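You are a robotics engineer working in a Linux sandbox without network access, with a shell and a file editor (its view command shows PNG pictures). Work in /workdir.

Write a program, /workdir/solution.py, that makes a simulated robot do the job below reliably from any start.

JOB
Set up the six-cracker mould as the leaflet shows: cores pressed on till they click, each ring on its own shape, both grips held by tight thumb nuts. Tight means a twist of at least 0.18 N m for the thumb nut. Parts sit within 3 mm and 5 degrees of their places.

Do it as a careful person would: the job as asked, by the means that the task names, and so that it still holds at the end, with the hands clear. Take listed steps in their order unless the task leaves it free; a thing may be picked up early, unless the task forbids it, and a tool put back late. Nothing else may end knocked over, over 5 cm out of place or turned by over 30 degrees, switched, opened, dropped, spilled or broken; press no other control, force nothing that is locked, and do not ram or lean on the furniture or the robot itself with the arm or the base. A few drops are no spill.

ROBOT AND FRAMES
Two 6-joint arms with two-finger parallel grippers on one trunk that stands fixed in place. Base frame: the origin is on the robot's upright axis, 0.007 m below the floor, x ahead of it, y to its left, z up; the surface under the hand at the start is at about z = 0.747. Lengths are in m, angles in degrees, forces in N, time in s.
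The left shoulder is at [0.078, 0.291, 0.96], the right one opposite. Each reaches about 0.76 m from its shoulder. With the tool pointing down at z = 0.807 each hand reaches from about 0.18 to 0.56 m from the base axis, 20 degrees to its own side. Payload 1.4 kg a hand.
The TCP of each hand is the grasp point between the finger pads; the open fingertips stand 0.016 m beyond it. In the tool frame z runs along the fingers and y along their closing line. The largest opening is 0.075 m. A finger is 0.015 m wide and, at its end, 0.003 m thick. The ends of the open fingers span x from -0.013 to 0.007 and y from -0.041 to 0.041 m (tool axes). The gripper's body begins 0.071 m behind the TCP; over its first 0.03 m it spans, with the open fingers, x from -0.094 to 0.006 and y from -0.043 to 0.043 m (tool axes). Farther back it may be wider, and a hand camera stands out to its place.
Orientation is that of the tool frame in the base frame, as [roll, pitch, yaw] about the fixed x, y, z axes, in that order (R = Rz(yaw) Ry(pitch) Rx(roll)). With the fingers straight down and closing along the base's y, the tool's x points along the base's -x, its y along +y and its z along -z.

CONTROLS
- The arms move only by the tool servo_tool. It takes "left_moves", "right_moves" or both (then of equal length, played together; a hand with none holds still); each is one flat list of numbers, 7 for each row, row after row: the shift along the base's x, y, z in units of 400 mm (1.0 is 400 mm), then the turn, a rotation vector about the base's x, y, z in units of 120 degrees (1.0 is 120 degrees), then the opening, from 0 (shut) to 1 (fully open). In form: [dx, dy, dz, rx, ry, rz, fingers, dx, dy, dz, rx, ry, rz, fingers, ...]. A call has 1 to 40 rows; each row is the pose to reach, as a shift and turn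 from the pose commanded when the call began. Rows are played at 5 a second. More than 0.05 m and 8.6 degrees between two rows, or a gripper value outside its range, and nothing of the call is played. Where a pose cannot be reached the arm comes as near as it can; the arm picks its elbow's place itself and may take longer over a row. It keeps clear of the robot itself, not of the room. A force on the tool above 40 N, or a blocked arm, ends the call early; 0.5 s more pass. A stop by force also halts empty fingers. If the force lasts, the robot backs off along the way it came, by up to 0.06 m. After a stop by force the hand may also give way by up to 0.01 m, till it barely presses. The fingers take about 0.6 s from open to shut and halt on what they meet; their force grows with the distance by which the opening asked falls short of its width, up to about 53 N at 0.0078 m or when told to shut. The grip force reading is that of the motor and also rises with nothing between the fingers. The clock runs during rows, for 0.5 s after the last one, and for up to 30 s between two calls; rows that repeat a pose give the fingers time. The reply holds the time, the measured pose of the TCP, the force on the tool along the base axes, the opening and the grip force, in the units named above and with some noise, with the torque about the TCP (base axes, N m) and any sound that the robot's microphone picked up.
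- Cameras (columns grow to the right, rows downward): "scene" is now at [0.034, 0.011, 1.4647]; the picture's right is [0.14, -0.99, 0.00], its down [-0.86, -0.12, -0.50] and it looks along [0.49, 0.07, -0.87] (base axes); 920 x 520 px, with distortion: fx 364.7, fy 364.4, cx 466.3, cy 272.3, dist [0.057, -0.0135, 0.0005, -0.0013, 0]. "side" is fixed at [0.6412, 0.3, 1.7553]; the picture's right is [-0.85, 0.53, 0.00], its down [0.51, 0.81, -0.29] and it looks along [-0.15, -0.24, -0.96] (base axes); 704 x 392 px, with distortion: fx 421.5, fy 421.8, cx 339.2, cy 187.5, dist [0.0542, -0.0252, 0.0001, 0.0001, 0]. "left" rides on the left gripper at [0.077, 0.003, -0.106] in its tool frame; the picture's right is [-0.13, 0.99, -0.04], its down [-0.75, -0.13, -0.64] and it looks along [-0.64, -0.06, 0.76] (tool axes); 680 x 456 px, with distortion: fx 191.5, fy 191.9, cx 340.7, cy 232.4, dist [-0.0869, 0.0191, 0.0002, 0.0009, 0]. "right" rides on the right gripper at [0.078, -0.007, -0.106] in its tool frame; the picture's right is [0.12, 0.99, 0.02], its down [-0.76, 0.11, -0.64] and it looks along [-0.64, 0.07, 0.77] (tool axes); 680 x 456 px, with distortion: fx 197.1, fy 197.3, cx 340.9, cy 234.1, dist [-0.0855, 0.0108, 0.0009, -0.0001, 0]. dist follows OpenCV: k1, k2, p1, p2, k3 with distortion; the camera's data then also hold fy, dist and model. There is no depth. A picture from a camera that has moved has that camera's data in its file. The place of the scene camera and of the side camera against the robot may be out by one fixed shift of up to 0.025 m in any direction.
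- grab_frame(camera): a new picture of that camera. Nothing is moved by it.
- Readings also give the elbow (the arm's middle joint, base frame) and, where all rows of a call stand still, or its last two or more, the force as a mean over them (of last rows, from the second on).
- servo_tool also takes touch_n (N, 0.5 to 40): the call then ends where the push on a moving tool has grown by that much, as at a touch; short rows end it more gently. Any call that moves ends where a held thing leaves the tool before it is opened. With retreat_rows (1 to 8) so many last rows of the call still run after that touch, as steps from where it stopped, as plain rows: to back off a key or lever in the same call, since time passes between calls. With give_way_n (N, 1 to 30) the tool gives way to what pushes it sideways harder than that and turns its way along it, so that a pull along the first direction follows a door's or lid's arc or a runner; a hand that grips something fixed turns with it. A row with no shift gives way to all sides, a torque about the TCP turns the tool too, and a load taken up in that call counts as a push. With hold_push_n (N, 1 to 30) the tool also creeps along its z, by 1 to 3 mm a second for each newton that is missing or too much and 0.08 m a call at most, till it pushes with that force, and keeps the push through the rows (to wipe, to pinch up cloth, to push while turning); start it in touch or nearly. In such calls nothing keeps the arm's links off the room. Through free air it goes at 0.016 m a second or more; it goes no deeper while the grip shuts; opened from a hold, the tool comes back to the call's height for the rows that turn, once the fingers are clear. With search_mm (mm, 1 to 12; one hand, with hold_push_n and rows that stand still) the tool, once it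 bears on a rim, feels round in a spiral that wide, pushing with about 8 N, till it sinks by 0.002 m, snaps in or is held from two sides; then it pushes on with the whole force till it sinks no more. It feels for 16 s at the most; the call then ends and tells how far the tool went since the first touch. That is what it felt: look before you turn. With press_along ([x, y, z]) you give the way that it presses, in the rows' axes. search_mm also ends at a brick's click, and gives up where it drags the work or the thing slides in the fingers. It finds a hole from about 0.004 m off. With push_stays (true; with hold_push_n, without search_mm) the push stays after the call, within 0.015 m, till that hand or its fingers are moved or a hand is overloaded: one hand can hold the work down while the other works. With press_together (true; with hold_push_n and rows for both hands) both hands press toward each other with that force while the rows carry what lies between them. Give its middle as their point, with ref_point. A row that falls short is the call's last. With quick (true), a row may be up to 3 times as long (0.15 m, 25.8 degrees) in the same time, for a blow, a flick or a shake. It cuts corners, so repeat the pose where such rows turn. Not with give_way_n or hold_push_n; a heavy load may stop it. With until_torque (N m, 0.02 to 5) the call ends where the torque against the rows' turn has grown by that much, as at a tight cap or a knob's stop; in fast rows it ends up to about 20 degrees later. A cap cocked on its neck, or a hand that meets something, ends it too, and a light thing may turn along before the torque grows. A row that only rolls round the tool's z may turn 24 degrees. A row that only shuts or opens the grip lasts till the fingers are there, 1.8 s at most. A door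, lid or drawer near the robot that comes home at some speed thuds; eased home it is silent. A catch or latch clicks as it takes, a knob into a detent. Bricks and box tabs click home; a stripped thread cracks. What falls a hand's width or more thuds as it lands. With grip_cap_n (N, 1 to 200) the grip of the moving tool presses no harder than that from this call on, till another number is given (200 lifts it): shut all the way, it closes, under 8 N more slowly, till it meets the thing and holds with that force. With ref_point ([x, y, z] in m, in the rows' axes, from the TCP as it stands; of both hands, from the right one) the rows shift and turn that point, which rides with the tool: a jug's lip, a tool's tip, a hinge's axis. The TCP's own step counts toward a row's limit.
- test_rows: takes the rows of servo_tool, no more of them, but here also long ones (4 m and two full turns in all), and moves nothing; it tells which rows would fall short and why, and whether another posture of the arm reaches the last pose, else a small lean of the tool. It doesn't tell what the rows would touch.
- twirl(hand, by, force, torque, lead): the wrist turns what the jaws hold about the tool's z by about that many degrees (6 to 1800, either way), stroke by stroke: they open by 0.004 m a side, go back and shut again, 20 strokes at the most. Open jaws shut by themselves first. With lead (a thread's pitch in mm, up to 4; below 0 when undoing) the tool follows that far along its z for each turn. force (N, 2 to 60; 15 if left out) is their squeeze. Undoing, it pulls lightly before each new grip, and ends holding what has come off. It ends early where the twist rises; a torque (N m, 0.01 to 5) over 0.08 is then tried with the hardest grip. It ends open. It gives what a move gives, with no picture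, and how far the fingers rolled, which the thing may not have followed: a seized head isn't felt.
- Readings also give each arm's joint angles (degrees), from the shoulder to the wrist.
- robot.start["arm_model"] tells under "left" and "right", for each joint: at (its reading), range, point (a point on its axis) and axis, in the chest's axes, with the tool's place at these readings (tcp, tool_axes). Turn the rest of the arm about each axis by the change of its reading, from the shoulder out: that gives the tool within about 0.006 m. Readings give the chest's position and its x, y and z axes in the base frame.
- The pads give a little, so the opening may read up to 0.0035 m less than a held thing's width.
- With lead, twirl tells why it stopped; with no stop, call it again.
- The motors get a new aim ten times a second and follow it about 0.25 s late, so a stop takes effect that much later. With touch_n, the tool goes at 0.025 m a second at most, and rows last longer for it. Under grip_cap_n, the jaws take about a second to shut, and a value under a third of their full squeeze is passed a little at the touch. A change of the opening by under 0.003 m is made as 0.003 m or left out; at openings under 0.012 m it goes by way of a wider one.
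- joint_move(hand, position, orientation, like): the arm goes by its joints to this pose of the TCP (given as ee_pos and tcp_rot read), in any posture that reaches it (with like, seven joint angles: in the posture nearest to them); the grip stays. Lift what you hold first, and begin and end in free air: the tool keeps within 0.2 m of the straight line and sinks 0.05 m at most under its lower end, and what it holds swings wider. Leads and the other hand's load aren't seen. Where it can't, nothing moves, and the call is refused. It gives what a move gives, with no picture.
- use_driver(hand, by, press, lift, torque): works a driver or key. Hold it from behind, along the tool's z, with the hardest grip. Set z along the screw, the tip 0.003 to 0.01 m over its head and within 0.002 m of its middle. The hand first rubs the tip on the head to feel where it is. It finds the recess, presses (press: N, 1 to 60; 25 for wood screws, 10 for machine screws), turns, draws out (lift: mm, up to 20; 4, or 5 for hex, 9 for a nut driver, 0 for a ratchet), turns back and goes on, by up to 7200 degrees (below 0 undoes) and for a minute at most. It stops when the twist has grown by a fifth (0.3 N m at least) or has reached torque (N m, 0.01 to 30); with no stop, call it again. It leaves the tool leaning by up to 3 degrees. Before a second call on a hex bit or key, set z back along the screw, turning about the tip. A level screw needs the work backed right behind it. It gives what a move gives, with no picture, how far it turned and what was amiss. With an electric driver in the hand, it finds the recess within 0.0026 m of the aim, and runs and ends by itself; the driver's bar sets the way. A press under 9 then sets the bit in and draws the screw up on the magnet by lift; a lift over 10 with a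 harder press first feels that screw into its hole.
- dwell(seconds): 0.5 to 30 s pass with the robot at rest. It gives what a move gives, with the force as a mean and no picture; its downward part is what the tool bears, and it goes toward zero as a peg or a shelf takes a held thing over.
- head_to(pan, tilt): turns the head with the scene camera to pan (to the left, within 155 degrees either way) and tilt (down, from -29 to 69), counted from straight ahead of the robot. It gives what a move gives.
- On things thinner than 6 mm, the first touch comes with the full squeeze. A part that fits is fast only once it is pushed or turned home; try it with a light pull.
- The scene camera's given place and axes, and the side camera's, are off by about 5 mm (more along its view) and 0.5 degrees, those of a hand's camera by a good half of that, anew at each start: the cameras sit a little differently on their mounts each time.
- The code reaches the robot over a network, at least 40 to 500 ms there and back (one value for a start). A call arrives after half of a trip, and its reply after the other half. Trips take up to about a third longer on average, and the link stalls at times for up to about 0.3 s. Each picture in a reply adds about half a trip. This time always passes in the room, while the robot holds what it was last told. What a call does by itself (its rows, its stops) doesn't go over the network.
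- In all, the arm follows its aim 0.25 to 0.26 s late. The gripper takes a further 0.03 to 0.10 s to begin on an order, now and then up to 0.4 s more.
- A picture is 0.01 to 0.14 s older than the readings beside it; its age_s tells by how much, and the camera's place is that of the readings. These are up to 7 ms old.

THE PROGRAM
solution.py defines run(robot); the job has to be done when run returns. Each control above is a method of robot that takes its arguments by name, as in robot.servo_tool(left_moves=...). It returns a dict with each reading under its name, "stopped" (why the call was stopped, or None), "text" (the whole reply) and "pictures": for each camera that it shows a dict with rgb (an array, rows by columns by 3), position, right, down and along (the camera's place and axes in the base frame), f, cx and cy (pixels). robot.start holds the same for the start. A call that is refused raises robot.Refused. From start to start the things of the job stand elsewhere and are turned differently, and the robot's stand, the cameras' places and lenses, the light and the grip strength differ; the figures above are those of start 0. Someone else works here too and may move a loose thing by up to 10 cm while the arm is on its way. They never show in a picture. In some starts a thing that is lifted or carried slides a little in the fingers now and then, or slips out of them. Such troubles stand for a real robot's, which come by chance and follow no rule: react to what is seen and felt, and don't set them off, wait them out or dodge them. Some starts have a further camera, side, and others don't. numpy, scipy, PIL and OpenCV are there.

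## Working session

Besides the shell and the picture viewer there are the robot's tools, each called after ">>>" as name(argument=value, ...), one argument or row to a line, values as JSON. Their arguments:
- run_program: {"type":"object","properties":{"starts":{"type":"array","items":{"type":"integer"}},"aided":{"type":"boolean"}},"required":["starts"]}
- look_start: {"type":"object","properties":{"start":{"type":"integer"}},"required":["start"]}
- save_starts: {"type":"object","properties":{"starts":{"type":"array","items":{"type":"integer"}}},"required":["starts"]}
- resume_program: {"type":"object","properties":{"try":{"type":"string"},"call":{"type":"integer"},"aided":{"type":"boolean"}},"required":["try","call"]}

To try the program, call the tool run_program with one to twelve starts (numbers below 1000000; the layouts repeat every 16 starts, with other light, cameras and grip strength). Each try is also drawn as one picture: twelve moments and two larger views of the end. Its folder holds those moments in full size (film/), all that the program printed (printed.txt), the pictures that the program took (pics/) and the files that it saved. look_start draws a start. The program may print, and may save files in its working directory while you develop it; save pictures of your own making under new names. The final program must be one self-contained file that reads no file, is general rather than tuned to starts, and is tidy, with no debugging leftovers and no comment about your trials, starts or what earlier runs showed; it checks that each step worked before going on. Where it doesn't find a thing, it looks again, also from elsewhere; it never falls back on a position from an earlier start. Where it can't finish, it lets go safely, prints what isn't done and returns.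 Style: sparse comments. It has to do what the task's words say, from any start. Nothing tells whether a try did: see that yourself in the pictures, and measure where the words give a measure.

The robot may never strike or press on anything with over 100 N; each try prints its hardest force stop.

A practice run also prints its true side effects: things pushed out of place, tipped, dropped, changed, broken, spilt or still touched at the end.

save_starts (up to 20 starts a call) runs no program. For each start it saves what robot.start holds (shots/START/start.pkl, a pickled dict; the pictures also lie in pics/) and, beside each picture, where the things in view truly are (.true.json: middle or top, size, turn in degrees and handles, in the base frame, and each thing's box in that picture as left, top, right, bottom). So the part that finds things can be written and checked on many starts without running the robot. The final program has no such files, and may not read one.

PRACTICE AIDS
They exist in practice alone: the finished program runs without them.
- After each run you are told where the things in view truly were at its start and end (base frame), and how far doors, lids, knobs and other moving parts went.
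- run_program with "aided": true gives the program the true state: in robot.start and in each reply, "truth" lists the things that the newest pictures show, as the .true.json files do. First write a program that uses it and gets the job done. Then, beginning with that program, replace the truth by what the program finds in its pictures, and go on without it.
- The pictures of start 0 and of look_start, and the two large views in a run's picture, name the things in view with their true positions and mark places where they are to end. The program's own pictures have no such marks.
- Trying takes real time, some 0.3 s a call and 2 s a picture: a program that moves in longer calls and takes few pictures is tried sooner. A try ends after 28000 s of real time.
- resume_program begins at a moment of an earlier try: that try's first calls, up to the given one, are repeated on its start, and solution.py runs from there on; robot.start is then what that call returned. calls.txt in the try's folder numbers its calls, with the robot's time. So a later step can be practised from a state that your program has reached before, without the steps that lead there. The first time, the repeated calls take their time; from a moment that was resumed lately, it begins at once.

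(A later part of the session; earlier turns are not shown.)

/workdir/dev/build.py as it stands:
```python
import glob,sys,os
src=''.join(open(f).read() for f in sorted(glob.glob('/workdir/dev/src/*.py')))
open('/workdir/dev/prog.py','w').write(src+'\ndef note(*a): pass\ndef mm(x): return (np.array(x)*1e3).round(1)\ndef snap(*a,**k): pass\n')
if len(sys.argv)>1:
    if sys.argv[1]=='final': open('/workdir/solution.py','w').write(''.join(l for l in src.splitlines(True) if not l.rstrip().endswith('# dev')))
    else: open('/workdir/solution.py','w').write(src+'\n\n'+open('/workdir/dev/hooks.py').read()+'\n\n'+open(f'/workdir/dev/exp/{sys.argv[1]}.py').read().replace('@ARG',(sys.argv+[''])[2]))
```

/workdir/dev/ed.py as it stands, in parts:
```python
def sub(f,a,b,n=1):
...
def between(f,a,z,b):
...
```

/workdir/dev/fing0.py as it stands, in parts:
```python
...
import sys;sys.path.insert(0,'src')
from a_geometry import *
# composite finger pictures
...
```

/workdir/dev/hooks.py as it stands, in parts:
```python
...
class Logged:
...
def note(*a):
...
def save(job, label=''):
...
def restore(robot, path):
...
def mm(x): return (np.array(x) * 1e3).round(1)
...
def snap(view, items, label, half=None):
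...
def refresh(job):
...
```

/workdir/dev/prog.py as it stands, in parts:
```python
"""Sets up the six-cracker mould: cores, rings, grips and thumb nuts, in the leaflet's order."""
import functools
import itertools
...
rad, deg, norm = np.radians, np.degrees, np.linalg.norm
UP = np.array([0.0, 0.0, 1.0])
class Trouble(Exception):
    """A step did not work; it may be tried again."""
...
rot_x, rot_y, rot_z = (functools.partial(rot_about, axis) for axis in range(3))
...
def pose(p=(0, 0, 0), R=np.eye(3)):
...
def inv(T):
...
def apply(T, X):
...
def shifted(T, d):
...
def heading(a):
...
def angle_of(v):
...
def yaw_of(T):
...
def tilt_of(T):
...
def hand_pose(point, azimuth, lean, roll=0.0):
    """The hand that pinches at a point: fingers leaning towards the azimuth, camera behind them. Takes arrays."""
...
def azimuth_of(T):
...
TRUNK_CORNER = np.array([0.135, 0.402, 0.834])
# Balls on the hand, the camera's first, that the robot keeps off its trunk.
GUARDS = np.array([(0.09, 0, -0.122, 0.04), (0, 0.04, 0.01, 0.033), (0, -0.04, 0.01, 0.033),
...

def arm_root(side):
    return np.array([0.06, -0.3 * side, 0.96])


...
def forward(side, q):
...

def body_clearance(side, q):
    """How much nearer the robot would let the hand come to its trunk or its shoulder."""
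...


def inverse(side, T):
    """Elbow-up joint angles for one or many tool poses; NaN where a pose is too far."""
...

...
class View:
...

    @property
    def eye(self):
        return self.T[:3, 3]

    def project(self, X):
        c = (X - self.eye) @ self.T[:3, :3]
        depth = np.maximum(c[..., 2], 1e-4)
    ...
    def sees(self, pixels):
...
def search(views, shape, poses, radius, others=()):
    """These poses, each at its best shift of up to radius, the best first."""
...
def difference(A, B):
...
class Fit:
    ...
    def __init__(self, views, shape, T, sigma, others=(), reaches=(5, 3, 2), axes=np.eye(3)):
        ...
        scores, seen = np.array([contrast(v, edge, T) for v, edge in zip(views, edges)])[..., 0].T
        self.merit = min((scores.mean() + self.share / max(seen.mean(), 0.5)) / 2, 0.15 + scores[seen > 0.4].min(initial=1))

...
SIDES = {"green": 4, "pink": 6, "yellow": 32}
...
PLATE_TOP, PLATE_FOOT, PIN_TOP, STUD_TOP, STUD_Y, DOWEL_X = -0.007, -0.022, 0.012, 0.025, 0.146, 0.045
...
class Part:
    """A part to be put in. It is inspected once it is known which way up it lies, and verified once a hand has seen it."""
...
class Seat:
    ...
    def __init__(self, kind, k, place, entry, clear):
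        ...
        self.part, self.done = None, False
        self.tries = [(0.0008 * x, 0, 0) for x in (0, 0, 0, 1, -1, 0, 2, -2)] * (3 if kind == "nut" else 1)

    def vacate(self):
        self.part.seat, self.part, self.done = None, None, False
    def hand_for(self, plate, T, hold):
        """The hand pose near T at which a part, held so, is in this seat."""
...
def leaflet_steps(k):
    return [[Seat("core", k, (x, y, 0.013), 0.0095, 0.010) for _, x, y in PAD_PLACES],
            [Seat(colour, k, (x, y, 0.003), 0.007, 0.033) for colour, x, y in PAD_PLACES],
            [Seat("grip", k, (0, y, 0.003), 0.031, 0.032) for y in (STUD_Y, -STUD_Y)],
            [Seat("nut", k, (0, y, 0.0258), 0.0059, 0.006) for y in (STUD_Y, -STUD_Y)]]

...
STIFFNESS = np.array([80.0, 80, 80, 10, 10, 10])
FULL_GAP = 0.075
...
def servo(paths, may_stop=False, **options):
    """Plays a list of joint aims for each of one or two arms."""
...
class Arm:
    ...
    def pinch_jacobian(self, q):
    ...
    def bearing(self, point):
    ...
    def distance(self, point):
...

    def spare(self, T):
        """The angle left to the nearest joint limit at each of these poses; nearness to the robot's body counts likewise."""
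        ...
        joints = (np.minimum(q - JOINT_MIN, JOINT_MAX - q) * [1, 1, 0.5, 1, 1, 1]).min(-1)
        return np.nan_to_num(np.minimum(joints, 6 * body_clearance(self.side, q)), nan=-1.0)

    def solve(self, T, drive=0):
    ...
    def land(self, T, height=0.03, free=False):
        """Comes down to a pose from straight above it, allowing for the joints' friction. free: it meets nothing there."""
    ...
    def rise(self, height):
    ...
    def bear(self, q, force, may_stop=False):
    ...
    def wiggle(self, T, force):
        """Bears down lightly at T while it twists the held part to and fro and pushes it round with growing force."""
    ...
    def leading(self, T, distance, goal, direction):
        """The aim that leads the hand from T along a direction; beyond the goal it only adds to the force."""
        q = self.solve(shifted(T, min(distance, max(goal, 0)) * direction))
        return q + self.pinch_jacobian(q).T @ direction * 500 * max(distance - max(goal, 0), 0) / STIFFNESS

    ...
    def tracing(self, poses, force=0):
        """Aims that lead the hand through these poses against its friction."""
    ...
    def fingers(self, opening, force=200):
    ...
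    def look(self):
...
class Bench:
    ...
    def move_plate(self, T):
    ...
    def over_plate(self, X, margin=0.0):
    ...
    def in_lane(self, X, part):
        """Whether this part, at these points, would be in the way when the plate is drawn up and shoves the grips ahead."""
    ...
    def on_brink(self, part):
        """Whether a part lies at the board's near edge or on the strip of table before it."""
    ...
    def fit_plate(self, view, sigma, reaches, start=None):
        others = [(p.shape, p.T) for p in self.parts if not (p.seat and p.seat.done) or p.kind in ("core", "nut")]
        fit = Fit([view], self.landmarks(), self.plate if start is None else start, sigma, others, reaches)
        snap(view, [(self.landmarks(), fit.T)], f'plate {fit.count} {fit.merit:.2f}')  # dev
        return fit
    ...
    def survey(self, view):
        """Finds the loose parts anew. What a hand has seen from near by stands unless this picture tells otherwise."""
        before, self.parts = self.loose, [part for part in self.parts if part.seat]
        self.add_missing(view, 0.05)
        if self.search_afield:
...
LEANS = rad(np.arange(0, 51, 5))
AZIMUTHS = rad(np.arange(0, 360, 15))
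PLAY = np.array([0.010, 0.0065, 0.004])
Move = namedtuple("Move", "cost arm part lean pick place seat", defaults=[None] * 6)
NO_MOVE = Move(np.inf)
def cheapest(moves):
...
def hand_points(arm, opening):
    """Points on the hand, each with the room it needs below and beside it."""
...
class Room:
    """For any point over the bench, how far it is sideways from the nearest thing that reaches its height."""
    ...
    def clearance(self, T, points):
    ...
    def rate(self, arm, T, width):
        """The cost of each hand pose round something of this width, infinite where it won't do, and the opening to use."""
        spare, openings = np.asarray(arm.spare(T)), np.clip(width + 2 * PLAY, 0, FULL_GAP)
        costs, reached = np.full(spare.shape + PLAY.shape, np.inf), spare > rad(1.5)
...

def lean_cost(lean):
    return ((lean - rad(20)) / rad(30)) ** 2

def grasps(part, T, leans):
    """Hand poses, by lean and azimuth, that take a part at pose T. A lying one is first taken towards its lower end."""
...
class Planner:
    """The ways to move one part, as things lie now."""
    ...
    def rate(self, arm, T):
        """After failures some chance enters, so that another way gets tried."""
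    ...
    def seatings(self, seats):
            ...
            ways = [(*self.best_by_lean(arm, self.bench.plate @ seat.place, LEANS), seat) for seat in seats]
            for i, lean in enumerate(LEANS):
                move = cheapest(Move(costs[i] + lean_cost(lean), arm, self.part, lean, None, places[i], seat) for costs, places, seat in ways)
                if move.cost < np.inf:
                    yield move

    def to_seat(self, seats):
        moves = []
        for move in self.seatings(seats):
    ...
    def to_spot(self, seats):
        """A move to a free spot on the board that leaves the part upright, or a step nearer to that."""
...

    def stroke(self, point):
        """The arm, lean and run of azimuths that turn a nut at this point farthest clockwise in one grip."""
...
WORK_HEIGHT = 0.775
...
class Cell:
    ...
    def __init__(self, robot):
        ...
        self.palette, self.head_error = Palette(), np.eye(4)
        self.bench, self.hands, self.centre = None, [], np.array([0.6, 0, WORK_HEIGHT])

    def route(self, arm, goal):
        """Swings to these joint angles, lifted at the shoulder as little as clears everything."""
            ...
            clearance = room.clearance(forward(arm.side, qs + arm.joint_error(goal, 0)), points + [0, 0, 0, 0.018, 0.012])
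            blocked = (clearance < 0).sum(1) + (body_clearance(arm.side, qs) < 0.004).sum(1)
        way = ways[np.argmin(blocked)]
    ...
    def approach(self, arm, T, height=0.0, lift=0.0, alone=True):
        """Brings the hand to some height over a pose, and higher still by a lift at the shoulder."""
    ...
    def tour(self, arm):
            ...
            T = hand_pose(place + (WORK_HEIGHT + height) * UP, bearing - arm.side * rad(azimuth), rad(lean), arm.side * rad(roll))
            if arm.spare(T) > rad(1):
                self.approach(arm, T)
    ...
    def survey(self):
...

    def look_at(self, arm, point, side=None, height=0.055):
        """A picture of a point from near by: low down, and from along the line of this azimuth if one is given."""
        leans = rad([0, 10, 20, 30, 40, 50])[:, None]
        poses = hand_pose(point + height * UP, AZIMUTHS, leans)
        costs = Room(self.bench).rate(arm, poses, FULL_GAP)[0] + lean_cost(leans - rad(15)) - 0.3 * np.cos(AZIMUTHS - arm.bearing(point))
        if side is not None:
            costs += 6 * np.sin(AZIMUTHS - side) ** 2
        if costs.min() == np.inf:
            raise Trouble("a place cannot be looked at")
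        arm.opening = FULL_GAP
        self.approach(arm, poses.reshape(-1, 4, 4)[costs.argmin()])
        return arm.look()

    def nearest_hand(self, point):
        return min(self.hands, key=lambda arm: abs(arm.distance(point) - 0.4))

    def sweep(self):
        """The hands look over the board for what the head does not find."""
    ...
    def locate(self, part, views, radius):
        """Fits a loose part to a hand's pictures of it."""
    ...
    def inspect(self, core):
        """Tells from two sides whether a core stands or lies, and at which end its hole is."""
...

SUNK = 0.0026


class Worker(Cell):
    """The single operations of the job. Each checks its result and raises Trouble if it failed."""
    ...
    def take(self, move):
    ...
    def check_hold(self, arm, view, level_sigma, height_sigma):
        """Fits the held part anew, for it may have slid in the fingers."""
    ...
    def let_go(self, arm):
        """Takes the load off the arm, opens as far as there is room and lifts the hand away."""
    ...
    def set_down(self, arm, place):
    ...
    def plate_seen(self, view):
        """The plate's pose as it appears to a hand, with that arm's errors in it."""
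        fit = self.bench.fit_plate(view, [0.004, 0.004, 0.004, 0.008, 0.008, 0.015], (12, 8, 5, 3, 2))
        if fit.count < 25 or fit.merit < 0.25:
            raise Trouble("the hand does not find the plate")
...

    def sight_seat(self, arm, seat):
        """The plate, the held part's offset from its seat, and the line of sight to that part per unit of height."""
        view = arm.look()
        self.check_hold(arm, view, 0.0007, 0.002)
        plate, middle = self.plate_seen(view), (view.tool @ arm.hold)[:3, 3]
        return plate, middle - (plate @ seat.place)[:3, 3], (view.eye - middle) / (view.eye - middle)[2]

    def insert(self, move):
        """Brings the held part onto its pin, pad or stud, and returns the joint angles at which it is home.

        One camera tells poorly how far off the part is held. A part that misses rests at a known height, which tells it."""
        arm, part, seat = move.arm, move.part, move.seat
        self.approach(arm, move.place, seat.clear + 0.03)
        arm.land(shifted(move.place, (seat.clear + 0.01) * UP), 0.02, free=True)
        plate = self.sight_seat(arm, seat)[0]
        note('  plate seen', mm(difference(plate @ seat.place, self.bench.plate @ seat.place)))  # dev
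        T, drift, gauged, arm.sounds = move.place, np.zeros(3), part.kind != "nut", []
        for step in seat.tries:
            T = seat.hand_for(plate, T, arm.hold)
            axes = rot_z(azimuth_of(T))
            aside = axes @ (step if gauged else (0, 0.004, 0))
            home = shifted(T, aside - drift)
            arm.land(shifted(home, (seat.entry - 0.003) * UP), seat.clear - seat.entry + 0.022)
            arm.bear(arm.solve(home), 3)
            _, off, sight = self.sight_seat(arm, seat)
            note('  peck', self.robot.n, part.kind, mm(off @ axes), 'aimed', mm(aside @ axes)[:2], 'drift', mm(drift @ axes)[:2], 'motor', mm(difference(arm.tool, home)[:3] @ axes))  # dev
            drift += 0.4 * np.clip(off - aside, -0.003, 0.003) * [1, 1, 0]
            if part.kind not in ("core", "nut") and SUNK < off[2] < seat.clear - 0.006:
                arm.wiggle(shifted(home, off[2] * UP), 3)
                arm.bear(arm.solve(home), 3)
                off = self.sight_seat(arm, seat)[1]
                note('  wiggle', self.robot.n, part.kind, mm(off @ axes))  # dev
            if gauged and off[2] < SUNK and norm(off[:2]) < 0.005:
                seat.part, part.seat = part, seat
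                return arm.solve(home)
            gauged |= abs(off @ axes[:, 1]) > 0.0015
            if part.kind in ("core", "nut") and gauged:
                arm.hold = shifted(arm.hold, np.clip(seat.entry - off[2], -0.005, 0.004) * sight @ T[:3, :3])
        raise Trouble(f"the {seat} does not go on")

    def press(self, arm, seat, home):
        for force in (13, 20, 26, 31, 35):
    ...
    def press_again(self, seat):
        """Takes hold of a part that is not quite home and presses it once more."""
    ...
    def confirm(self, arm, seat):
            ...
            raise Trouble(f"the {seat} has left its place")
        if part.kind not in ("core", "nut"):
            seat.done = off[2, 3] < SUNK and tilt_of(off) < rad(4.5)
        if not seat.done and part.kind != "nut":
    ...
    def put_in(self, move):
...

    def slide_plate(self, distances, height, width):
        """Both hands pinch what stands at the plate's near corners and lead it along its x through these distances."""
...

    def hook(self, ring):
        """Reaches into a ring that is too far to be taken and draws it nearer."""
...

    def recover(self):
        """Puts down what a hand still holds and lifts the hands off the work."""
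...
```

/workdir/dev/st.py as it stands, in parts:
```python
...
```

```bash
cd /workdir && cat > dev/k4.py <<'EOF'
import re,glob,sys
kinds=sys.argv[1].split(',');least=int(sys.argv[2])
for run in sys.argv[3:]:
  for f in sorted(glob.glob(f'/workdir/runs/{int(run):03d}_start*/notes.txt')):
    out=[];single=[]
    for l in open(f):
        if l.startswith('MOVE'):
            m=re.search(r"MOVE (\d+) (\w+).*\('(\w+)', (-?\d+), (-?\d+), '([^']*)'",l)
            out.append([f"{f.split('/')[-2][1:].replace('_start','_')}:{m[1]} {m[2]} L{m[4]}" if m else ''])
        elif l.startswith(('  peck','  wiggle')) and l.split()[2] in kinds:
            out[-1].append(('w' if 'wiggle' in l else '')+'('+','.join(re.search(r'\[(.*?)\]',l)[1].split())+')')
    for o in out:
        if len(o)>least: print(*o)
        elif len(o)>1: single.append(o[-1])
    if single: print('  ok',*single)
EOF
python3 dev/k4.py core 2 31; python3 dev/k4.py green,pink,yellow,grip 2 31
```

```text
31_1:63 core L30 (1.3,1.9,8.3) (0.4,0.,1.7)
31_1:160 core L40 (2.1,0.3,10.2) (2.6,-0.1,0.4)
31_1:352 core L50 (0.9,-0.5,6.) (-2.6,1.1,-0.)
  ok (0.7,-0.1,1.3) (1.9,-0.,0.6) (0.9,-0.1,0.9)
31_11:118 core L30 (0.5,0.3,7.8) (0.3,-0.3,1.2)
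31_11:148 core L35 (3.2,-2.5,9.7) (1.,-0.3,1.4)
31_11:290 core L40 (-5.9,-7.9,-0.1) (-1.1,-1.7,4.)
  ok (2.2,-0.4,-0.) (2.2,-0.,-0.) (-0.4,-0.2,2.1) (2.9,-0.3,1.4)
31_12:127 core L20 (-1.2,1.1,9.) (0.8,0.1,0.5)
31_12:188 core L35 (0.7,-0.,8.5) (0.3,-1.2,9.) (1.,0.1,2.)
31_12:224 core L35 (0.2,0.9,8.4) (0.7,-0.,1.4)
31_12:351 core L40 (-1.4,3.,9.2) (-9.,7.2,-0.3) (2.2,-6.,4.5)
31_12:392 core L40 (0.7,1.6,9.2) (-0.6,0.7,9.1) (1.4,0.1,1.7)
  ok (0.6,0.1,1.) (1.6,0.1,1.5)
31_2:71 core L10 (2.2,-0.,12.1) (0.7,-0.2,0.4)
31_2:100 core L25 (1.8,-0.3,12.2) (1.4,-0.4,0.2)
31_2:271 core L15 (1.2,-1.2,12.2) (0.8,0.,0.5)
  ok (-0.6,-0.4,1.9) (-0.4,0.,2.)
  ok (1.,-0.2,0.4) (0.1,0.,1.3) (-0.2,-0.1,1.9) (0.5,0.,1.) (1.2,0.2,0.4) (1.,0.1,0.6)
31_5:260 core L25 (-1.3,-1.2,9.) (0.4,0.2,1.)
31_5:389 core L40 (1.9,-0.,2.9) (1.,-0.,3.4) (0.8,-0.4,7.1) (0.6,-0.2,2.3)
  ok (2.,-0.3,0.8) (2.5,-0.,0.7) (2.6,-0.6,-0.3) (0.8,0.,1.2)
31_6:227 core L35 (0.8,0.1,7.9) (0.2,-0.1,1.3)
  ok (2.7,-0.1,-0.2) (0.5,0.,1.3) (-0.1,-0.,1.4) (-0.1,-0.4,1.4) (1.4,-0.3,1.4)
31_8:387 core L40 (2.,-0.6,8.5) (0.9,-0.3,1.3)
  ok (0.7,0.2,0.8) (1.2,-0.2,0.6) (0.7,0.1,0.9) (1.,0.,0.9) (2.5,0.1,0.1)
31_11:358 yellow L20 (-0.,0.3,5.1) w(1.7,-0.1,2.)
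31_11:462 yellow L50 (0.,-1.6,5.3) w(1.,-0.9,-0.1)
  ok (-0.5,-0.6,1.2) (-1.4,-1.4,0.5) (0.5,-0.6,0.3) (0.5,1.,1.1)
31_12:441 pink L35 (-3.4,2.2,6.2) w(-2.8,-0.2,5.6) (-1.5,3.4,7.2) w(-4.1,-1.,6.4) (-1.,0.1,4.1) w(-0.4,-0.2,1.)
31_12:528 green L45 (-6.4,4.4,6.3) w(-0.3,0.5,3.7) (-1.,0.9,4.5) w(0.6,-0.5,0.5)
31_12:558 yellow L45 (1.2,0.4,5.7) w(0.2,-3.4,5.8) (0.1,0.4,6.) w(-0.8,-4.9,6.) (1.7,-0.8,5.) w(1.8,-0.8,4.7) (1.9,-0.7,4.5) w(2.3,-0.7,4.) (-1.,-1.8,5.9) w(-2.6,-4.,6.) (0.1,-1.2,5.8) w(-1.7,-5.3,6.1) (1.3,1.,5.8) w(0.5,-0.1,5.8) (-1.4,-0.5,5.7) w(-2.8,-3.5,6.1)
31_12:636 yellow L30 (2.5,0.1,3.) w(2.7,0.2,-1.4)
31_12:670 yellow L40 (-1.7,-0.1,5.8) w(0.6,-8.8,5.6) (0.1,1.5,4.8) w(1.1,0.1,3.2) (1.,-0.2,4.3) w(2.,-0.1,-0.6)
  ok (-0.1,0.1,-0.2) (0.,-0.7,0.2)
31_4:530 yellow L20 (-0.4,1.7,5.3) w(1.1,-0.8,3.1) (0.3,0.3,4.) w(1.5,-0.6,2.6) (0.9,0.2,2.9) w(1.5,-0.6,1.)
31_4:611 yellow L25 (0.7,-1.6,5.1) w(2.4,0.2,-2.2)
31_4:662 grip L25 (-0.1,-0.5,9.) w(-0.6,-0.7,0.4)
  ok (0.4,0.7,-0.1) (-0.1,-0.2,0.) (-1.1,0.5,1.5) (-0.7,0.5,0.7) (-0.8,0.5,1.8)
31_6:345 yellow L20 (1.7,-0.2,2.8) w(2.,-0.4,-1.9)
31_6:394 yellow L45 (0.5,-0.7,4.6) w(1.9,-0.3,-0.4)
31_6:431 green L40 (0.,-0.8,3.2) w(0.4,-0.2,0.1)
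  ok (0.1,-0.1,0.6) (-0.9,0.3,0.3) (-1.1,-0.2,-4.)
  ok (1.6,0.1,-1.2) (-2.1,-2.3,0.3) (-0.4,-0.1,0.1) (0.,-0.4,0.5) (-1.,0.1,0.8)
```

```bash
cd /workdir && cat dev/ed.py && cat > /tmp/e1.py <<'EOF'
import sys; sys.path.insert(0,'/workdir/dev')
from ed import *
between('a_geometry','# Balls on the hand','def arm_root','''SHOULDER_TOP = 0.063


''')
between('a_geometry','def body_clearance','def inverse','''def body_clearance(side, q, opening):
    """How much nearer the robot would let the hand, taken as a few balls, come to its trunk or its shoulder."""
    balls = np.array([(x, s * y, z, r) for s in (-1, 1) for x, y, z, r in (
        (0.084, 0.007, -0.137, 0.024), (-0.008, 0.004 + opening / 2, -0.027, 0.036), (-0.071, 0, -0.08, 0.046), (-0.011, 0.029, -0.088, 0.033))])
    X = apply(forward(side, q), balls[:, :3])
    trunk, off = np.maximum(abs(X) - TRUNK_CORNER - [0.017, 0.02, 0.037], 0), X - arm_root(side)
    shoulder = np.hypot(np.maximum(norm(off[..., :2], axis=-1) - 0.049, 0), np.maximum(off[..., 2] - 0.063, 0))
    return (np.minimum(norm(trunk, axis=-1), shoulder) - balls[:, 3]).min(-1)


''')
sub('a_geometry','SHOULDER_TOP = 0.063\n','')
sub('d_arm','def spare(self, T):','def spare(self, T, opening=0.0):')
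sub('d_arm','6 * body_clearance(self.side, q))','6 * body_clearance(self.side, q, opening))')
between('g_plan','        spare, openings = np.asarray','def lean_cost','''        openings = np.clip(width + 2 * PLAY, 0, FULL_GAP)
        costs, reached = np.full(T.shape[:-2] + PLAY.shape, np.inf), arm.spare(T) > rad(1.5)
        for i, opening in enumerate(openings):
            room, spare = np.minimum(self.clearance(T[reached], hand_points(arm, opening)), PLAY[i]), arm.spare(T[reached], opening)
            cost = 3 * (1 - room / PLAY[0]) ** 4 + 2 * np.maximum(1 - spare / rad(14), 0) ** 2
            costs[..., i][reached] = np.where((room > 0) & (spare > rad(1.5)), cost, np.inf)
        return costs.min(-1), openings[costs.argmin(-1)]


''')
between('g_plan','            for i, lean in enumerate(LEANS):\n                move = cheapest(Move(costs[i]','    def to_seat','''            for i, lean in enumerate(LEANS):
                move = cheapest(Move(costs[i] + lean_cost(lean) + vagueness(arm, lean, places[i]), arm, self.part, lean, None, places[i], seat)
                                for costs, places, seat in ways)
                if move.cost < np.inf:
                    yield move

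''')
sub('g_plan','def grasps(part','''def vagueness(arm, lean, T):
    """A hand that leans far sees poorly what it holds, and a stretched arm comes to rest far off its aim."""
    return 1.5 * max((lean - rad(35)) / rad(7), 0) ** 2 + 4 * max(1 - arm.spare(T) / rad(8), 0)


def grasps(part''')
sub('g_plan','''    def stroke(self, point):''','''    def by_wall(self, arm):
        """Hand poses that pinch the near wall of a ring, one finger over the other, and draw it to a free spot."""
        ring = self.part
        lanes = np.linspace(ring.middle - 0.006 * UP, self.spots + 0.004 * UP, 20)[3:]
        costs = self.spot_costs + 40 * np.maximum(norm((self.spots - arm.root)[:, :2], axis=1) - 0.57, 0)
        costs += 300 * np.maximum(ring.half_width + 0.006 - self.room.free(lanes + 0.005 * UP).min(0), 0)
        normals = [n for n in ring.body.normals @ ring.T[:3, :3].T if n @ heading(arm.bearing(ring.middle)) < -0.7]
        ways = list(itertools.product(normals, rad([0, 10, -10, 20, -20]), rad(np.arange(20, 66, 5)), rad([5, 15, 25]), rad([90, -90])))
        if not ways or not costs.size:
            raise Trouble(f"there is no room for a {ring.kind} ring")
        normal, turn, lean, last_lean, roll = map(np.array, zip(*ways))
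        middles = np.linspace(ring.middle, self.spots[costs.argmin()] + ring.half_height * UP, 22)
        middles[:, 2] += 0.003 + 0.007 * np.sin(np.linspace(0, np.pi, len(middles)))
        tips = middles[:, None] + (ring.half_width - 0.001) * normal
        poses = hand_pose(tips, angle_of(-normal.T) + turn, np.linspace(lean, last_lean, len(tips)), roll) @ pose([0, 0, -0.007])
        costs = self.room.rate(arm, poses[::3], ring.body.wall)[0].max(0) + 3 * lean + last_lean + 3 * abs(turn)
        if costs.min() == np.inf:
            raise Trouble(f"a {ring.kind} ring is out of reach")
        i = costs.argmin(); note('wall', ring.kind, arm.name, 'distance %.3f' % arm.distance(ring.middle), deg([turn[i], lean[i], last_lean[i], roll[i]]).round(), 'cost %.1f' % costs[i], mm(middles[-1]))  # dev
        return poses[:, (costs + 0.3 * ring.failures * self.whim.random(costs.shape)).argmin()]

    def stroke(self, point):''')
between('i_handling','    def hook(self','    def recover','''    def fetch(self, ring):
        """Draws a ring that is too far to be taken nearer by its wall."""
        arm = min(self.hands, key=lambda hand: hand.distance(ring.middle))
        arm.opening = FULL_GAP
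        self.approach(arm, Planner(self.bench, self.hands, ring).by_wall(arm)[0], 0, rad(6))
        self.locate(ring, [arm.look()], 0.015)
        poses = Planner(self.bench, self.hands, ring).by_wall(arm)
        arm.opening = ring.body.wall + 2 * PLAY[0]
        self.approach(arm, poses[0], 0, rad(3.5))
        arm.land(poses[0], 0.025)
        note('  at wall', mm(difference(arm.tool, poses[0])[:3])); snap(arm.look(), [(ring.shape, ring.T)], 'wall')  # dev
        arm.fingers(0, 20)
        note('  wall gap', mm(arm.gap)); snap(arm.look(), [(ring.shape, ring.T)], 'wall')  # dev
        ring.verified = False
        if arm.gap < 0.0004:
            raise Trouble(f"the fingers missed the wall of a {ring.kind} ring")
        servo({arm: arm.tracing(poses)})
        ring.T = shifted(ring.T, (poses[-1] - poses[0])[:3, 3] * [1, 1, 0])
        note('  wall drawn', mm(difference(arm.tool, poses[-1])[:3]), mm(arm.gap)); snap(arm.look(), [(ring.shape, ring.T)], 'wall')  # dev
        arm.fingers(ring.body.wall + 2 * PLAY[0])
        arm.rise(0.035)

''')
sub('h_cell','body_clearance(arm.side, qs) < 0.004','body_clearance(arm.side, qs, max(arm.gap, arm.opening)) < 0.004')
between('h_cell','    def look_at','    def nearest_hand','''    def look_at(self, arm, point, side=None, height=0.055):
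        """A picture of a point from near by: low down, and from along the line of this azimuth if one is given."""
        beyond, lean, azimuth = (a.ravel() for a in np.meshgrid((0, 0.025, 0.05), LEANS[::2], AZIMUTHS))
        poses = hand_pose(point + height * UP + beyond[:, None] * rot_z(azimuth)[..., 0], azimuth, lean)
        costs = Room(self.bench).rate(arm, poses, FULL_GAP)[0] + 3 * (arm.spare(poses, FULL_GAP) < rad(5)) + 20 * beyond
        costs += lean_cost(lean - rad(15)) - 0.3 * np.cos(azimuth - arm.bearing(point)) + 0.5 * self.setbacks * self.whim.random(costs.shape)
        if side is not None:
            costs += 6 * np.sin(azimuth - side) ** 2
        if costs.min() == np.inf:
            raise Trouble("a place cannot be looked at")
        arm.opening = FULL_GAP
        self.approach(arm, poses[costs.argmin()])
        return arm.look()

''')
sub('h_cell','''np.array([0.6, 0, WORK_HEIGHT])
''','''np.array([0.6, 0, WORK_HEIGHT])
        self.setbacks, self.whim = 0, np.random.default_rng(0)
''')
sub('h_cell','if arm.spare(T) > rad(1):','if arm.spare(T, FULL_GAP) > rad(1):')
sub('f_bench','''        before, self.parts = self.loose, [part for part in self.parts if part.seat]
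''','''        before = [part for part in self.loose if view.sees(view.project(part.points)).mean() > 0.5]
        self.parts = [part for part in self.parts if part not in before]
''')
sub('b_vision','''        self.merit = min(''','''        self.found = self.share / (seen.mean() + 1e-9)
        self.merit = min(''')
sub('i_handling','if fit.count < 25 or fit.merit < 0.25:','if fit.count < 25 or fit.found < 0.3:')
sub('f_bench',"f'plate {fit.count} {fit.merit:.2f}'","f'plate {fit.count} {fit.found:.2f}'")
between('i_handling','    def sight_seat','    def press(self','''    def sight_seat(self, arm, seat):
        """The plate, the held part's offset from its seat, and the direction from that part to the camera."""
        view = arm.look()
        self.check_hold(arm, view, 0.0007, 0.002)
        plate, middle = self.plate_seen(view), (view.tool @ arm.hold)[:3, 3]
        return plate, middle - (plate @ seat.place)[:3, 3], (view.eye - middle) / norm(view.eye - middle)

    def insert(self, move):
        """Brings the held part onto its pin, pad or stud, and returns the joint angles at which it is home.

        One camera tells poorly how far off a small part is held. One that misses rests at a known height, which tells it."""
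        arm, part, seat = move.arm, move.part, move.seat
        self.approach(arm, move.place, seat.clear + 0.03)
        arm.land(shifted(move.place, (seat.clear + 0.01) * UP), 0.02, free=True)
        plate = self.sight_seat(arm, seat)[0]
        note('  plate seen', mm(difference(plate @ seat.place, self.bench.plate @ seat.place)))  # dev
        T, drift, doubt, arm.sounds = move.place, np.zeros(3), 12.0 * seat.small, []
        for step in seat.tries:
            T = seat.hand_for(plate, T, arm.hold)
            aside = step * heading(azimuth_of(T))
            home = shifted(T, aside - drift)
            arm.land(shifted(home, (seat.entry - 0.003) * UP), seat.clear - seat.entry + 0.022)
            arm.bear(arm.solve(home), 3)
            seen, off, sight = self.sight_seat(arm, seat)
            moved = ((seen - plate) @ seat.place)[:3, 3] * [1, 1, 0]
            axes = rot_z(azimuth_of(T)); note('  peck', self.robot.n, part.kind, mm(off @ axes), 'aimed', mm(step), 'drift', mm(drift @ axes)[:2], 'moved', mm(moved @ axes)[:2], 'motor', mm(difference(arm.tool, home)[:3] @ axes))  # dev
            plate, drift = shifted(plate, moved), drift + 0.4 * np.clip(off + moved - aside, -0.003, 0.003) * [1, 1, 0]
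            height = seat.clear - 0.006
            while not seat.small and seat.sunk < off[2] < height:
                arm.wiggle(shifted(home, off[2] * UP), 3)
                arm.bear(arm.solve(home), 3)
                height, off = off[2] - 0.001, self.sight_seat(arm, seat)[1]
                note('  wiggle', self.robot.n, part.kind, mm(off @ axes))  # dev
            if off[2] < seat.sunk and norm(off[:2]) < 0.006 and (not seat.small or norm(np.cross(off - 0.001 * UP, sight)) < 0.003):
                seat.part, part.seat = part, seat
                return arm.solve(shifted(home, drift - aside + off * [1, 1, 0]))
            if abs(seat.entry - off[2]) < 0.0035:
                gain = doubt * sight[2] / (doubt * sight[2] ** 2 + 1)
                arm.hold, doubt = shifted(arm.hold, gain * (seat.entry - off[2]) * sight @ T[:3, :3]), doubt * (1 - gain * sight[2]) / 2
            arm.rise(max(seat.entry - off[2], 0) + 0.008)
        raise Trouble(f"the {seat} does not go on")

''')
sub('c_parts','''        self.tries = [(0.0008 * x, 0, 0) for x in (0, 0, 0, 1, -1, 0, 2, -2)] * (3 if kind == "nut" else 1)
''','''        self.small = kind in ("core", "nut")
        self.sunk = 0.55 * self.entry if self.small else 0.0026
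        self.tries = np.tile([0, 0, 0, 1, -1, 0, 2, -2, 3, -3], 2 if kind == "nut" else 1) * (0.0007 if kind == "nut" else 0.0012)
''')
sub('c_parts','0.0095, 0.010)','0.0098, 0.010)')
sub('c_parts','0.0258), 0.0059, 0.006)','0.0258), 0.0064, 0.007)')
sub('i_handling','SUNK = 0.0026\n\n\n','')
sub('i_handling','''        if part.kind not in ("core", "nut"):
            seat.done = off[2, 3] < SUNK''','''        if not seat.small:
            seat.done = off[2, 3] < seat.sunk''')
sub('f_bench','or p.kind in ("core", "nut")]','or p.seat.small]')
sub('d_arm','''self.pinch_jacobian(q).T @ direction * 500 * max(distance - max(goal, 0), 0) / STIFFNESS''','''self.pinch_jacobian(q).T @ (direction * 500 * max(distance - max(goal, 0), 0) + UP) / STIFFNESS''')
between('i_handling','    def slide_plate','    def fetch','''    def slide_plate(self, distance):
        """Both hands pinch the plate's near dowels, or the grips on them, and lead it away from the robot by a distance."""
        bench, way = self.bench, heading(yaw_of(self.bench.plate))
        if len(self.hands) < 2:
            raise Trouble("the plate is out of one hand's reach")
        holds, room = {}, Room(bench)
        for arm, seat in zip(self.hands, bench.steps[2]):
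            height, width = (0.008, 0.036) if seat.part else (0.005, 0.006)
            poses = bench.plate @ hand_pose(bench.k * np.array([-DOWEL_X, -arm.side * STUD_Y, height]), 0, LEANS)
            costs, openings = room.rate(arm, poses, bench.k * width)
            costs[arm.spare(shifted(poses, (distance + 0.015) * way)) < 0] += 10
            best = (costs + lean_cost(LEANS - rad(25))).argmin()
            if costs[best] == np.inf:
                raise Trouble("there is no room to take the plate")
            arm.opening = openings[best]
            self.approach(arm, poses[best], 0.035, alone=False)
            holds[arm] = self.plate_seen(arm.look()) @ inv(bench.plate) @ poses[best]
            arm.land(holds[arm])
            arm.fingers(0)
            note('slide', mm(distance), arm.name, deg(LEANS[best]).round(), mm(arm.gap), 'board', mm(bench.board[:2, 3]))  # dev
            if abs(arm.gap + 0.001 - bench.k * width) > 0.003:
                raise Trouble("the fingers did not close on the plate")
        told = np.zeros(2)
        for _ in range(4):
            short = distance - np.array([(arm.tool - T)[:3, 3] @ way for arm, T in holds.items()])
            note('  short', mm(short), 'told', mm(told))  # dev
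            if abs(short).max() < 0.004:
                break
            goal = np.clip(told + short + 0.003 * np.sign(short), distance - 0.035, distance + 0.035)
            steps, told = np.linspace(told, goal, int(abs(short).max() / 0.004) + 3).T, goal
            servo({arm: [arm.leading(T, s, distance, way) for s in own] for (arm, T), own in zip(holds.items(), steps)})
        servo({arm: np.linspace(arm.aim, arm.q, 4) for arm in holds})
        bench.move_plate(shifted(bench.plate, np.mean([(arm.tool - T)[:3, 3] for arm, T in holds.items()], 0)))
        for arm in holds:
            self.let_go(arm)

''')
EOF
python3 /tmp/e1.py
cat > dev/src/j_job.py <<'EOF'


# ---------------------------------------------------------------- the job

EASY_REACH = {"grip": 0.60, "nut": 0.575}
MOST_SETBACKS, MOST_ROUNDS = 8, 40


class Job(Worker):
    """Decides what to do next."""

    busy = origin = None

    @property
    def drawn(self):
        return -(inv(self.origin) @ self.bench.plate)[0, 3]

    def within_reach(self, seat, draw=0.0):
        point = apply(self.bench.plate, seat.place[:3, 3] - [draw, 0, 0])
        return min(arm.distance(point) for arm in self.hands) < EASY_REACH.get(seat.kind, 0.62)

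    def plan_draw(self, seats):
        """Settles how far the plate is to be drawn up to bring these seats within easy reach."""
        draw = min((d for d in np.arange(0, 0.12, 0.005) if all(self.within_reach(seat, d) for seat in seats)), default=0.12)
        self.bench.draw = draw if draw > 0.017 and len(self.hands) > 1 else 0.0
        note('k %.3f draw %.3f' % (self.bench.k, self.bench.draw), 'board', mm(self.bench.board_half))  # dev

    def deliver(self, part, seats):
        """Brings a part into one of the seats by as many moves as that needs; with no seats, just out of the way."""
        self.busy = part
        for _ in range(5):
            if not part.inspected:
                self.inspect(part)
            planner = Planner(self.bench, self.hands, part)
            move = planner.to_seat(seats) if part.upright else NO_MOVE
            if move.cost > 3:
                detour = planner.to_spot(seats)
                move = cheapest([move, detour._replace(cost=detour.cost + 1.5)])
            note('MOVE', self.robot.n, part.kind, mm(part.middle), 'tilt %.0f' % deg(tilt_of(part.T)), 'cost %.1f' % move.cost, move.cost < np.inf and (move.arm.name, int(round(deg(move.lean))), int(deg(azimuth_of(move.pick))), str(move.seat), mm(move.place[:3, 3]).tolist(), int(deg(azimuth_of(move.place))), int(180 - deg(tilt_of(move.place)))))  # dev
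            if move.cost == np.inf:
                return False
            self.take(move)
            if move.seat:
                self.put_in(move)
                return True
            self.set_down(move.arm, move.place)
            if not seats:
                return True
        raise Trouble(f"a {part.kind} does not get to its place")

    def draw_plate(self):
        """Clears the way for the plate, and once that is clear draws it up."""
        bench = self.bench
        for part in sorted(bench.loose, key=lambda p: p.failures):
            if part.kind != "grip" and part.failures < 3 and (bench.in_lane(part.middle, part) or bench.on_brink(part)):
                if self.deliver(part, []):
                    return
        self.slide_plate(-bench.draw)
        bench.draw = 0.0

    def free(self, part):
        """Does something about a part that cannot be taken as it lies; tells whether there was anything to do."""
        bench, arm = self.bench, self.nearest_hand(part.middle)
        self.busy = part
        if part.kind in SIDES and arm.distance(part.middle) > 0.62:
            self.fetch(part)
        elif not part.verified:
            self.locate(part, [self.look_at(arm, part.middle, height=0.08)], 0.025)
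        elif self.drawn > 0.015 and bench.over_plate(part.middle + (part.half_width + 0.025) * bench.plate[:3, 0]):
            self.slide_plate(min(self.drawn, 0.03))
        else:
            return any(self.deliver(other, []) for other in sorted(bench.loose, key=lambda p: norm(p.middle - part.middle))
                       if other is not part and norm(other.middle - part.middle) < part.half_width + other.body.radius + 0.05)
        return True

    def advance(self, step):
        """Does one thing towards a step of the leaflet."""
        bench = self.bench
        for seat in step:
            if seat.part and not seat.finished:
                self.busy = seat.part
                return self.tighten(seat) if seat.kind == "nut" else self.press_again(seat)
        seats = [seat for seat in step if not seat.part and (not bench.draw or seat.kind == "core" and self.within_reach(seat))]
        if not seats:
            return self.draw_plate()
        parts = [part for part in bench.loose if any(seat.kind == part.kind for seat in seats)]
        parts.sort(key=lambda p: (p.failures, not bench.on_brink(p), p.lying, self.nearest_hand(p.middle).distance(p.middle)))
        if any(self.deliver(part, [seat for seat in seats if seat.kind == part.kind]) for part in parts) or any(map(self.free, parts)):
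            return None
        bench.phantoms = []
        self.sweep()
        raise Trouble(f"no part for the {seats[0]} can be had")

    def attempt(self, action, *arguments):
        """Tries an action and tells whether it worked; after a failure the hands are brought clear."""
        self.busy = None
        try:
            action(*arguments)
        except (Trouble, self.robot.Refused) as trouble:
            note('TROUBLE', self.robot.n, trouble, [f.name for f in _tb.extract_tb(trouble.__traceback__)][1:])  # dev
            self.setbacks += 1
            if self.busy:
                self.busy.failures += 1
            if self.setbacks > MOST_SETBACKS:
                raise
            print(f"Trying again: {trouble}")
            self.attempt(self.recover)
            return False
        return True

    def insist(self, action):
        while not self.attempt(action):
            continue
        self.setbacks = 0

    def complete(self, step):
        if self.bench.steps.index(step) < self.skip: return  # dev
        for _ in range(MOST_ROUNDS):
            if all(seat.finished for seat in step):
                return
            self.attempt(self.survey)
            save(self, ' '.join(str(int(sum(s.done for s in st))) for st in self.bench.steps))  # dev
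            if self.attempt(self.advance, step):
                self.setbacks = 0
        raise Trouble("a step of the leaflet makes no headway")

    def put_back(self):
        self.survey()
        if self.drawn > 0.03:
            self.slide_plate(self.drawn - 0.01)
            self.survey()

    def prepare(self):
        self.insist(self.get_bearings)
        self.attempt(self.sweep)
        self.origin = self.bench.plate
        self.plan_draw([seat for seat in self.bench.seats if seat.kind != "nut"])

    def assemble(self):
        *steps, nuts = self.bench.steps
        for step in steps:
            self.complete(step)
        self.plan_draw([seat for seat in nuts if not seat.part])
        self.complete(nuts)
        self.insist(self.put_back)

    def withdraw(self):
        for action in (self.recover, self.overview):
            with contextlib.suppress(Trouble, self.robot.Refused):
                action()


def run(robot):
    job = Job(robot)
    try:
        job.prepare()
        job.assemble()
    except (Trouble, robot.Refused) as trouble:
        print(f"Stopping: {trouble}")
        job.withdraw()
    undone = [str(seat) for seat in (job.bench.seats if job.bench else sum(leaflet_steps(1), [])) if not seat.done]
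    print("Not done: " + ", ".join(undone) if undone else "The mould is set up.")
EOF
cat > /tmp/e2.py <<'EOF'
import sys; sys.path.insert(0,'/workdir/dev')
from ed import *
sub('a_geometry','import functools','import contextlib\nimport functools')
sub('c_parts','''    def vacate(self):''','''    @property
    def finished(self):
        """Whether there is nothing more to do here: the part is home, or it is in and has been tried often enough."""
        return self.done or self.part is not None and self.part.failures > 3

    def vacate(self):''')
sub('i_handling','''                seat.part, part.seat = part, seat
''','''                seat.part, part.seat, part.failures = part, seat, 0
''')
EOF
python3 /tmp/e2.py
cat > dev/exp/full.py <<'EOF'
def run(robot):
    robot = Logged(robot, pics=True); t0 = _time.time(); start = int(_os.getcwd().split('start')[-1]); arg = """@ARG"""
    opt = eval(arg) if arg.startswith('{') else {'state': arg} if arg else {}
    robot.limit = opt.get('limit', 1e9); globals()['MOST_SETBACKS'] = opt.get('troubles', 4)
    try:
        if 'state' in opt:
            st = opt['state']; job = restore(robot, st[start] if isinstance(st, dict) else st); refresh(job); exec(opt.get('do', ''))
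        else: job = Job(robot); job.prepare()
        job.skip = opt.get(start, 0)
        job.assemble()
    except Exception: note(_tb.format_exc()); print(_tb.format_exc()[-200:])
    note('END calls', robot.n, 't', robot.last.get('t'), 'real %.0f cpu %.0f' % (_time.time() - t0, _time.process_time()), 'not done:', [str(s) for s in job.bench.seats if not s.done])
EOF
cat >> dev/hooks.py <<'EOF'
    job.setbacks, job.whim = 0, np.random.default_rng(0)
    if job.origin is None: job.origin = job.bench.plate @ pose([job.__dict__.get('drawn', 0), 0, 0])
    for s, t in zip(job.bench.seats, sum(leaflet_steps(job.bench.k), [])):
        for a, b in t.__dict__.items():
            if a not in ('part', 'done'): setattr(s, a, b)
EOF
python3 dev/build.py; for s in 6 8 11 12; do grep -B3 '^hook' runs/031_start$s/notes.txt | grep STATE; grep -m1 'STATE.* 6 6 0 0' runs/031_start$s/notes.txt; done; grep STATE runs/031_start4/notes.txt | tail -9 | head -3
```

```text
def sub(f,a,b,n=1):
    f='/workdir/dev/src/'+f+'.py'; s=open(f).read(); assert a in s,(f,a); assert n!=1 or s.count(a)==1,('many',f,a); open(f,'w').write(s.replace(a,b))
def between(f,a,z,b):
    f='/workdir/dev/src/'+f+'.py'; s=open(f).read(); i=s.index(a); j=s.index(z,i) if z else len(s); open(f,'w').write(s[:i]+b+s[j:])
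STATE 420 6 5 0 0
STATE 457 6 6 0 0
STATE 559 6 5 0 0
STATE 485 6 5 0 0
STATE 496 6 5 0 0
STATE 545 6 6 0 0
STATE 659 6 5 0 0
STATE 705 6 6 0 0
STATE 685 6 6 1 0
STATE 705 6 6 2 0
STATE 746 6 6 2 0
```

```bash
cd /workdir && python3 - <<'EOF'
import sys; sys.path.insert(0,'/workdir/dev')
from ed import *
sub('i_handling','return arm.solve(shifted(home, drift - aside + off * [1, 1, 0]))','return arm.solve(home)')
EOF
python3 dev/build.py; cat > dev/k5.py <<'EOF'
from st import *
import st,time
st.note=print
for run,n in(('31_6',420),('31_8',559),('31_11',485),('31_12',659)):
    job=state(run,n);B=job.bench
    ring=[p for p in B.loose if p.kind in SIDES][0]
    for extra in (0,.045):
        arm=min(job.hands,key=lambda h:h.distance(ring.middle));ring.T=shifted(ring.T,extra*heading(arm.bearing(ring.middle)));t=time.time()
        try: P=Planner(B,job.hands,ring).by_wall(arm);print(deg(arm.spare(P)).round()[::3],time.time()-t)
        except Trouble as e: print(e)
job=state('31_2',297);B=job.bench;arm=job.hands[0]
core=[p for p in B.loose if p.kind=='core'][0];core.inspected=True;print(core.middle,deg(angle_of(core.T[:,2])))
seats=[s for s in B.steps[0] if not s.part]
for a in range(0,180,20):
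    core.T=pose(core.middle,rot_z(rad(a))@rot_y(np.pi/2));t=time.time()
    m=Planner(B,job.hands,core).to_spot(seats);print(a,round(m.cost,1),m.cost<np.inf and (deg(m.lean).round(),deg(azimuth_of(m.pick)).round()),round(time.time()-t,1))
nut=Part('nut',B.k,pose([.165,.471,core.middle[2]-.002]));B.parts.append(nut);B.parts.remove(core)
m=Planner(B,job.hands,nut).to_seat(B.steps[3]);print(m.cost,m.lean and deg(m.lean))
EOF
python3 dev/k5.py
```

```text
wall green right distance 0.695 [ 0. 35.  5. 90.] cost 2.3 [ 609.5 -179.6  766. ]
[9. 8. 8. 8. 8. 8. 9. 9.] 0.13779711723327637
wall green right distance 0.740 [ 0. 50.  5. 90.] cost 3.0 [ 609.5 -179.6  766. ]
[10. 10.  9.  8.  8.  8.  9.  9.] 0.0919339656829834
wall yellow left distance 0.704 [ 0. 40.  5. 90.] cost 2.2 [580.6 106.  765.9]
[14. 15. 16. 16. 16. 16. 16. 16.] 0.4521818161010742
wall yellow left distance 0.749 [ 0. 55.  5. 90.] cost 3.0 [580.6 106.  765.9]
[13. 16. 17. 17. 17. 18. 17. 16.] 0.34075403213500977
wall green right distance 0.714 [20. 40.  5. 90.] cost 4.1 [588.8 -86.1 764. ]
[7. 6. 5. 5. 5. 5. 5. 5.] 0.08188104629516602
wall green right distance 0.759 [20. 55.  5. 90.] cost 5.0 [588.8 -86.1 764. ]
[5. 8. 7. 6. 5. 5. 5. 5.] 0.07233715057373047
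wall yellow left distance 0.705 [ 0. 40.  5. 90.] cost 2.3 [595.4 104.2 758.9]
[13. 14. 14. 14. 13. 13. 12. 11.] 0.3796977996826172
wall yellow left distance 0.750 [ 0. 55.  5. 90.] cost 3.1 [595.4 104.2 758.9]
[12. 15. 16. 17. 16. 15. 13. 11.] 0.31774473190307617
[0.2036 0.3902 0.7604] -45.059131242516095
0 2.0 (np.float64(-25.0), np.float64(0.0)) 0.5
20 2.0 (np.float64(-25.0), np.float64(20.0)) 0.5
40 2.2 (np.float64(-25.0), np.float64(40.0)) 0.5
60 2.6 (np.float64(-25.0), np.float64(60.0)) 0.5
80 2.3 (np.float64(-35.0), np.float64(80.0)) 0.5
100 inf False 0.2
120 7.4 (np.float64(-20.0), np.float64(-60.0)) 0.3
140 6.8 (np.float64(-20.0), np.float64(-40.0)) 0.4
160 6.3 (np.float64(-20.0), np.float64(-20.0)) 0.4
1.2881900501096772 0.0
```

```bash
cd /workdir && python3 dev/build.py full "{'limit':4200,'troubles':4}"
```

```text
(no output)
```

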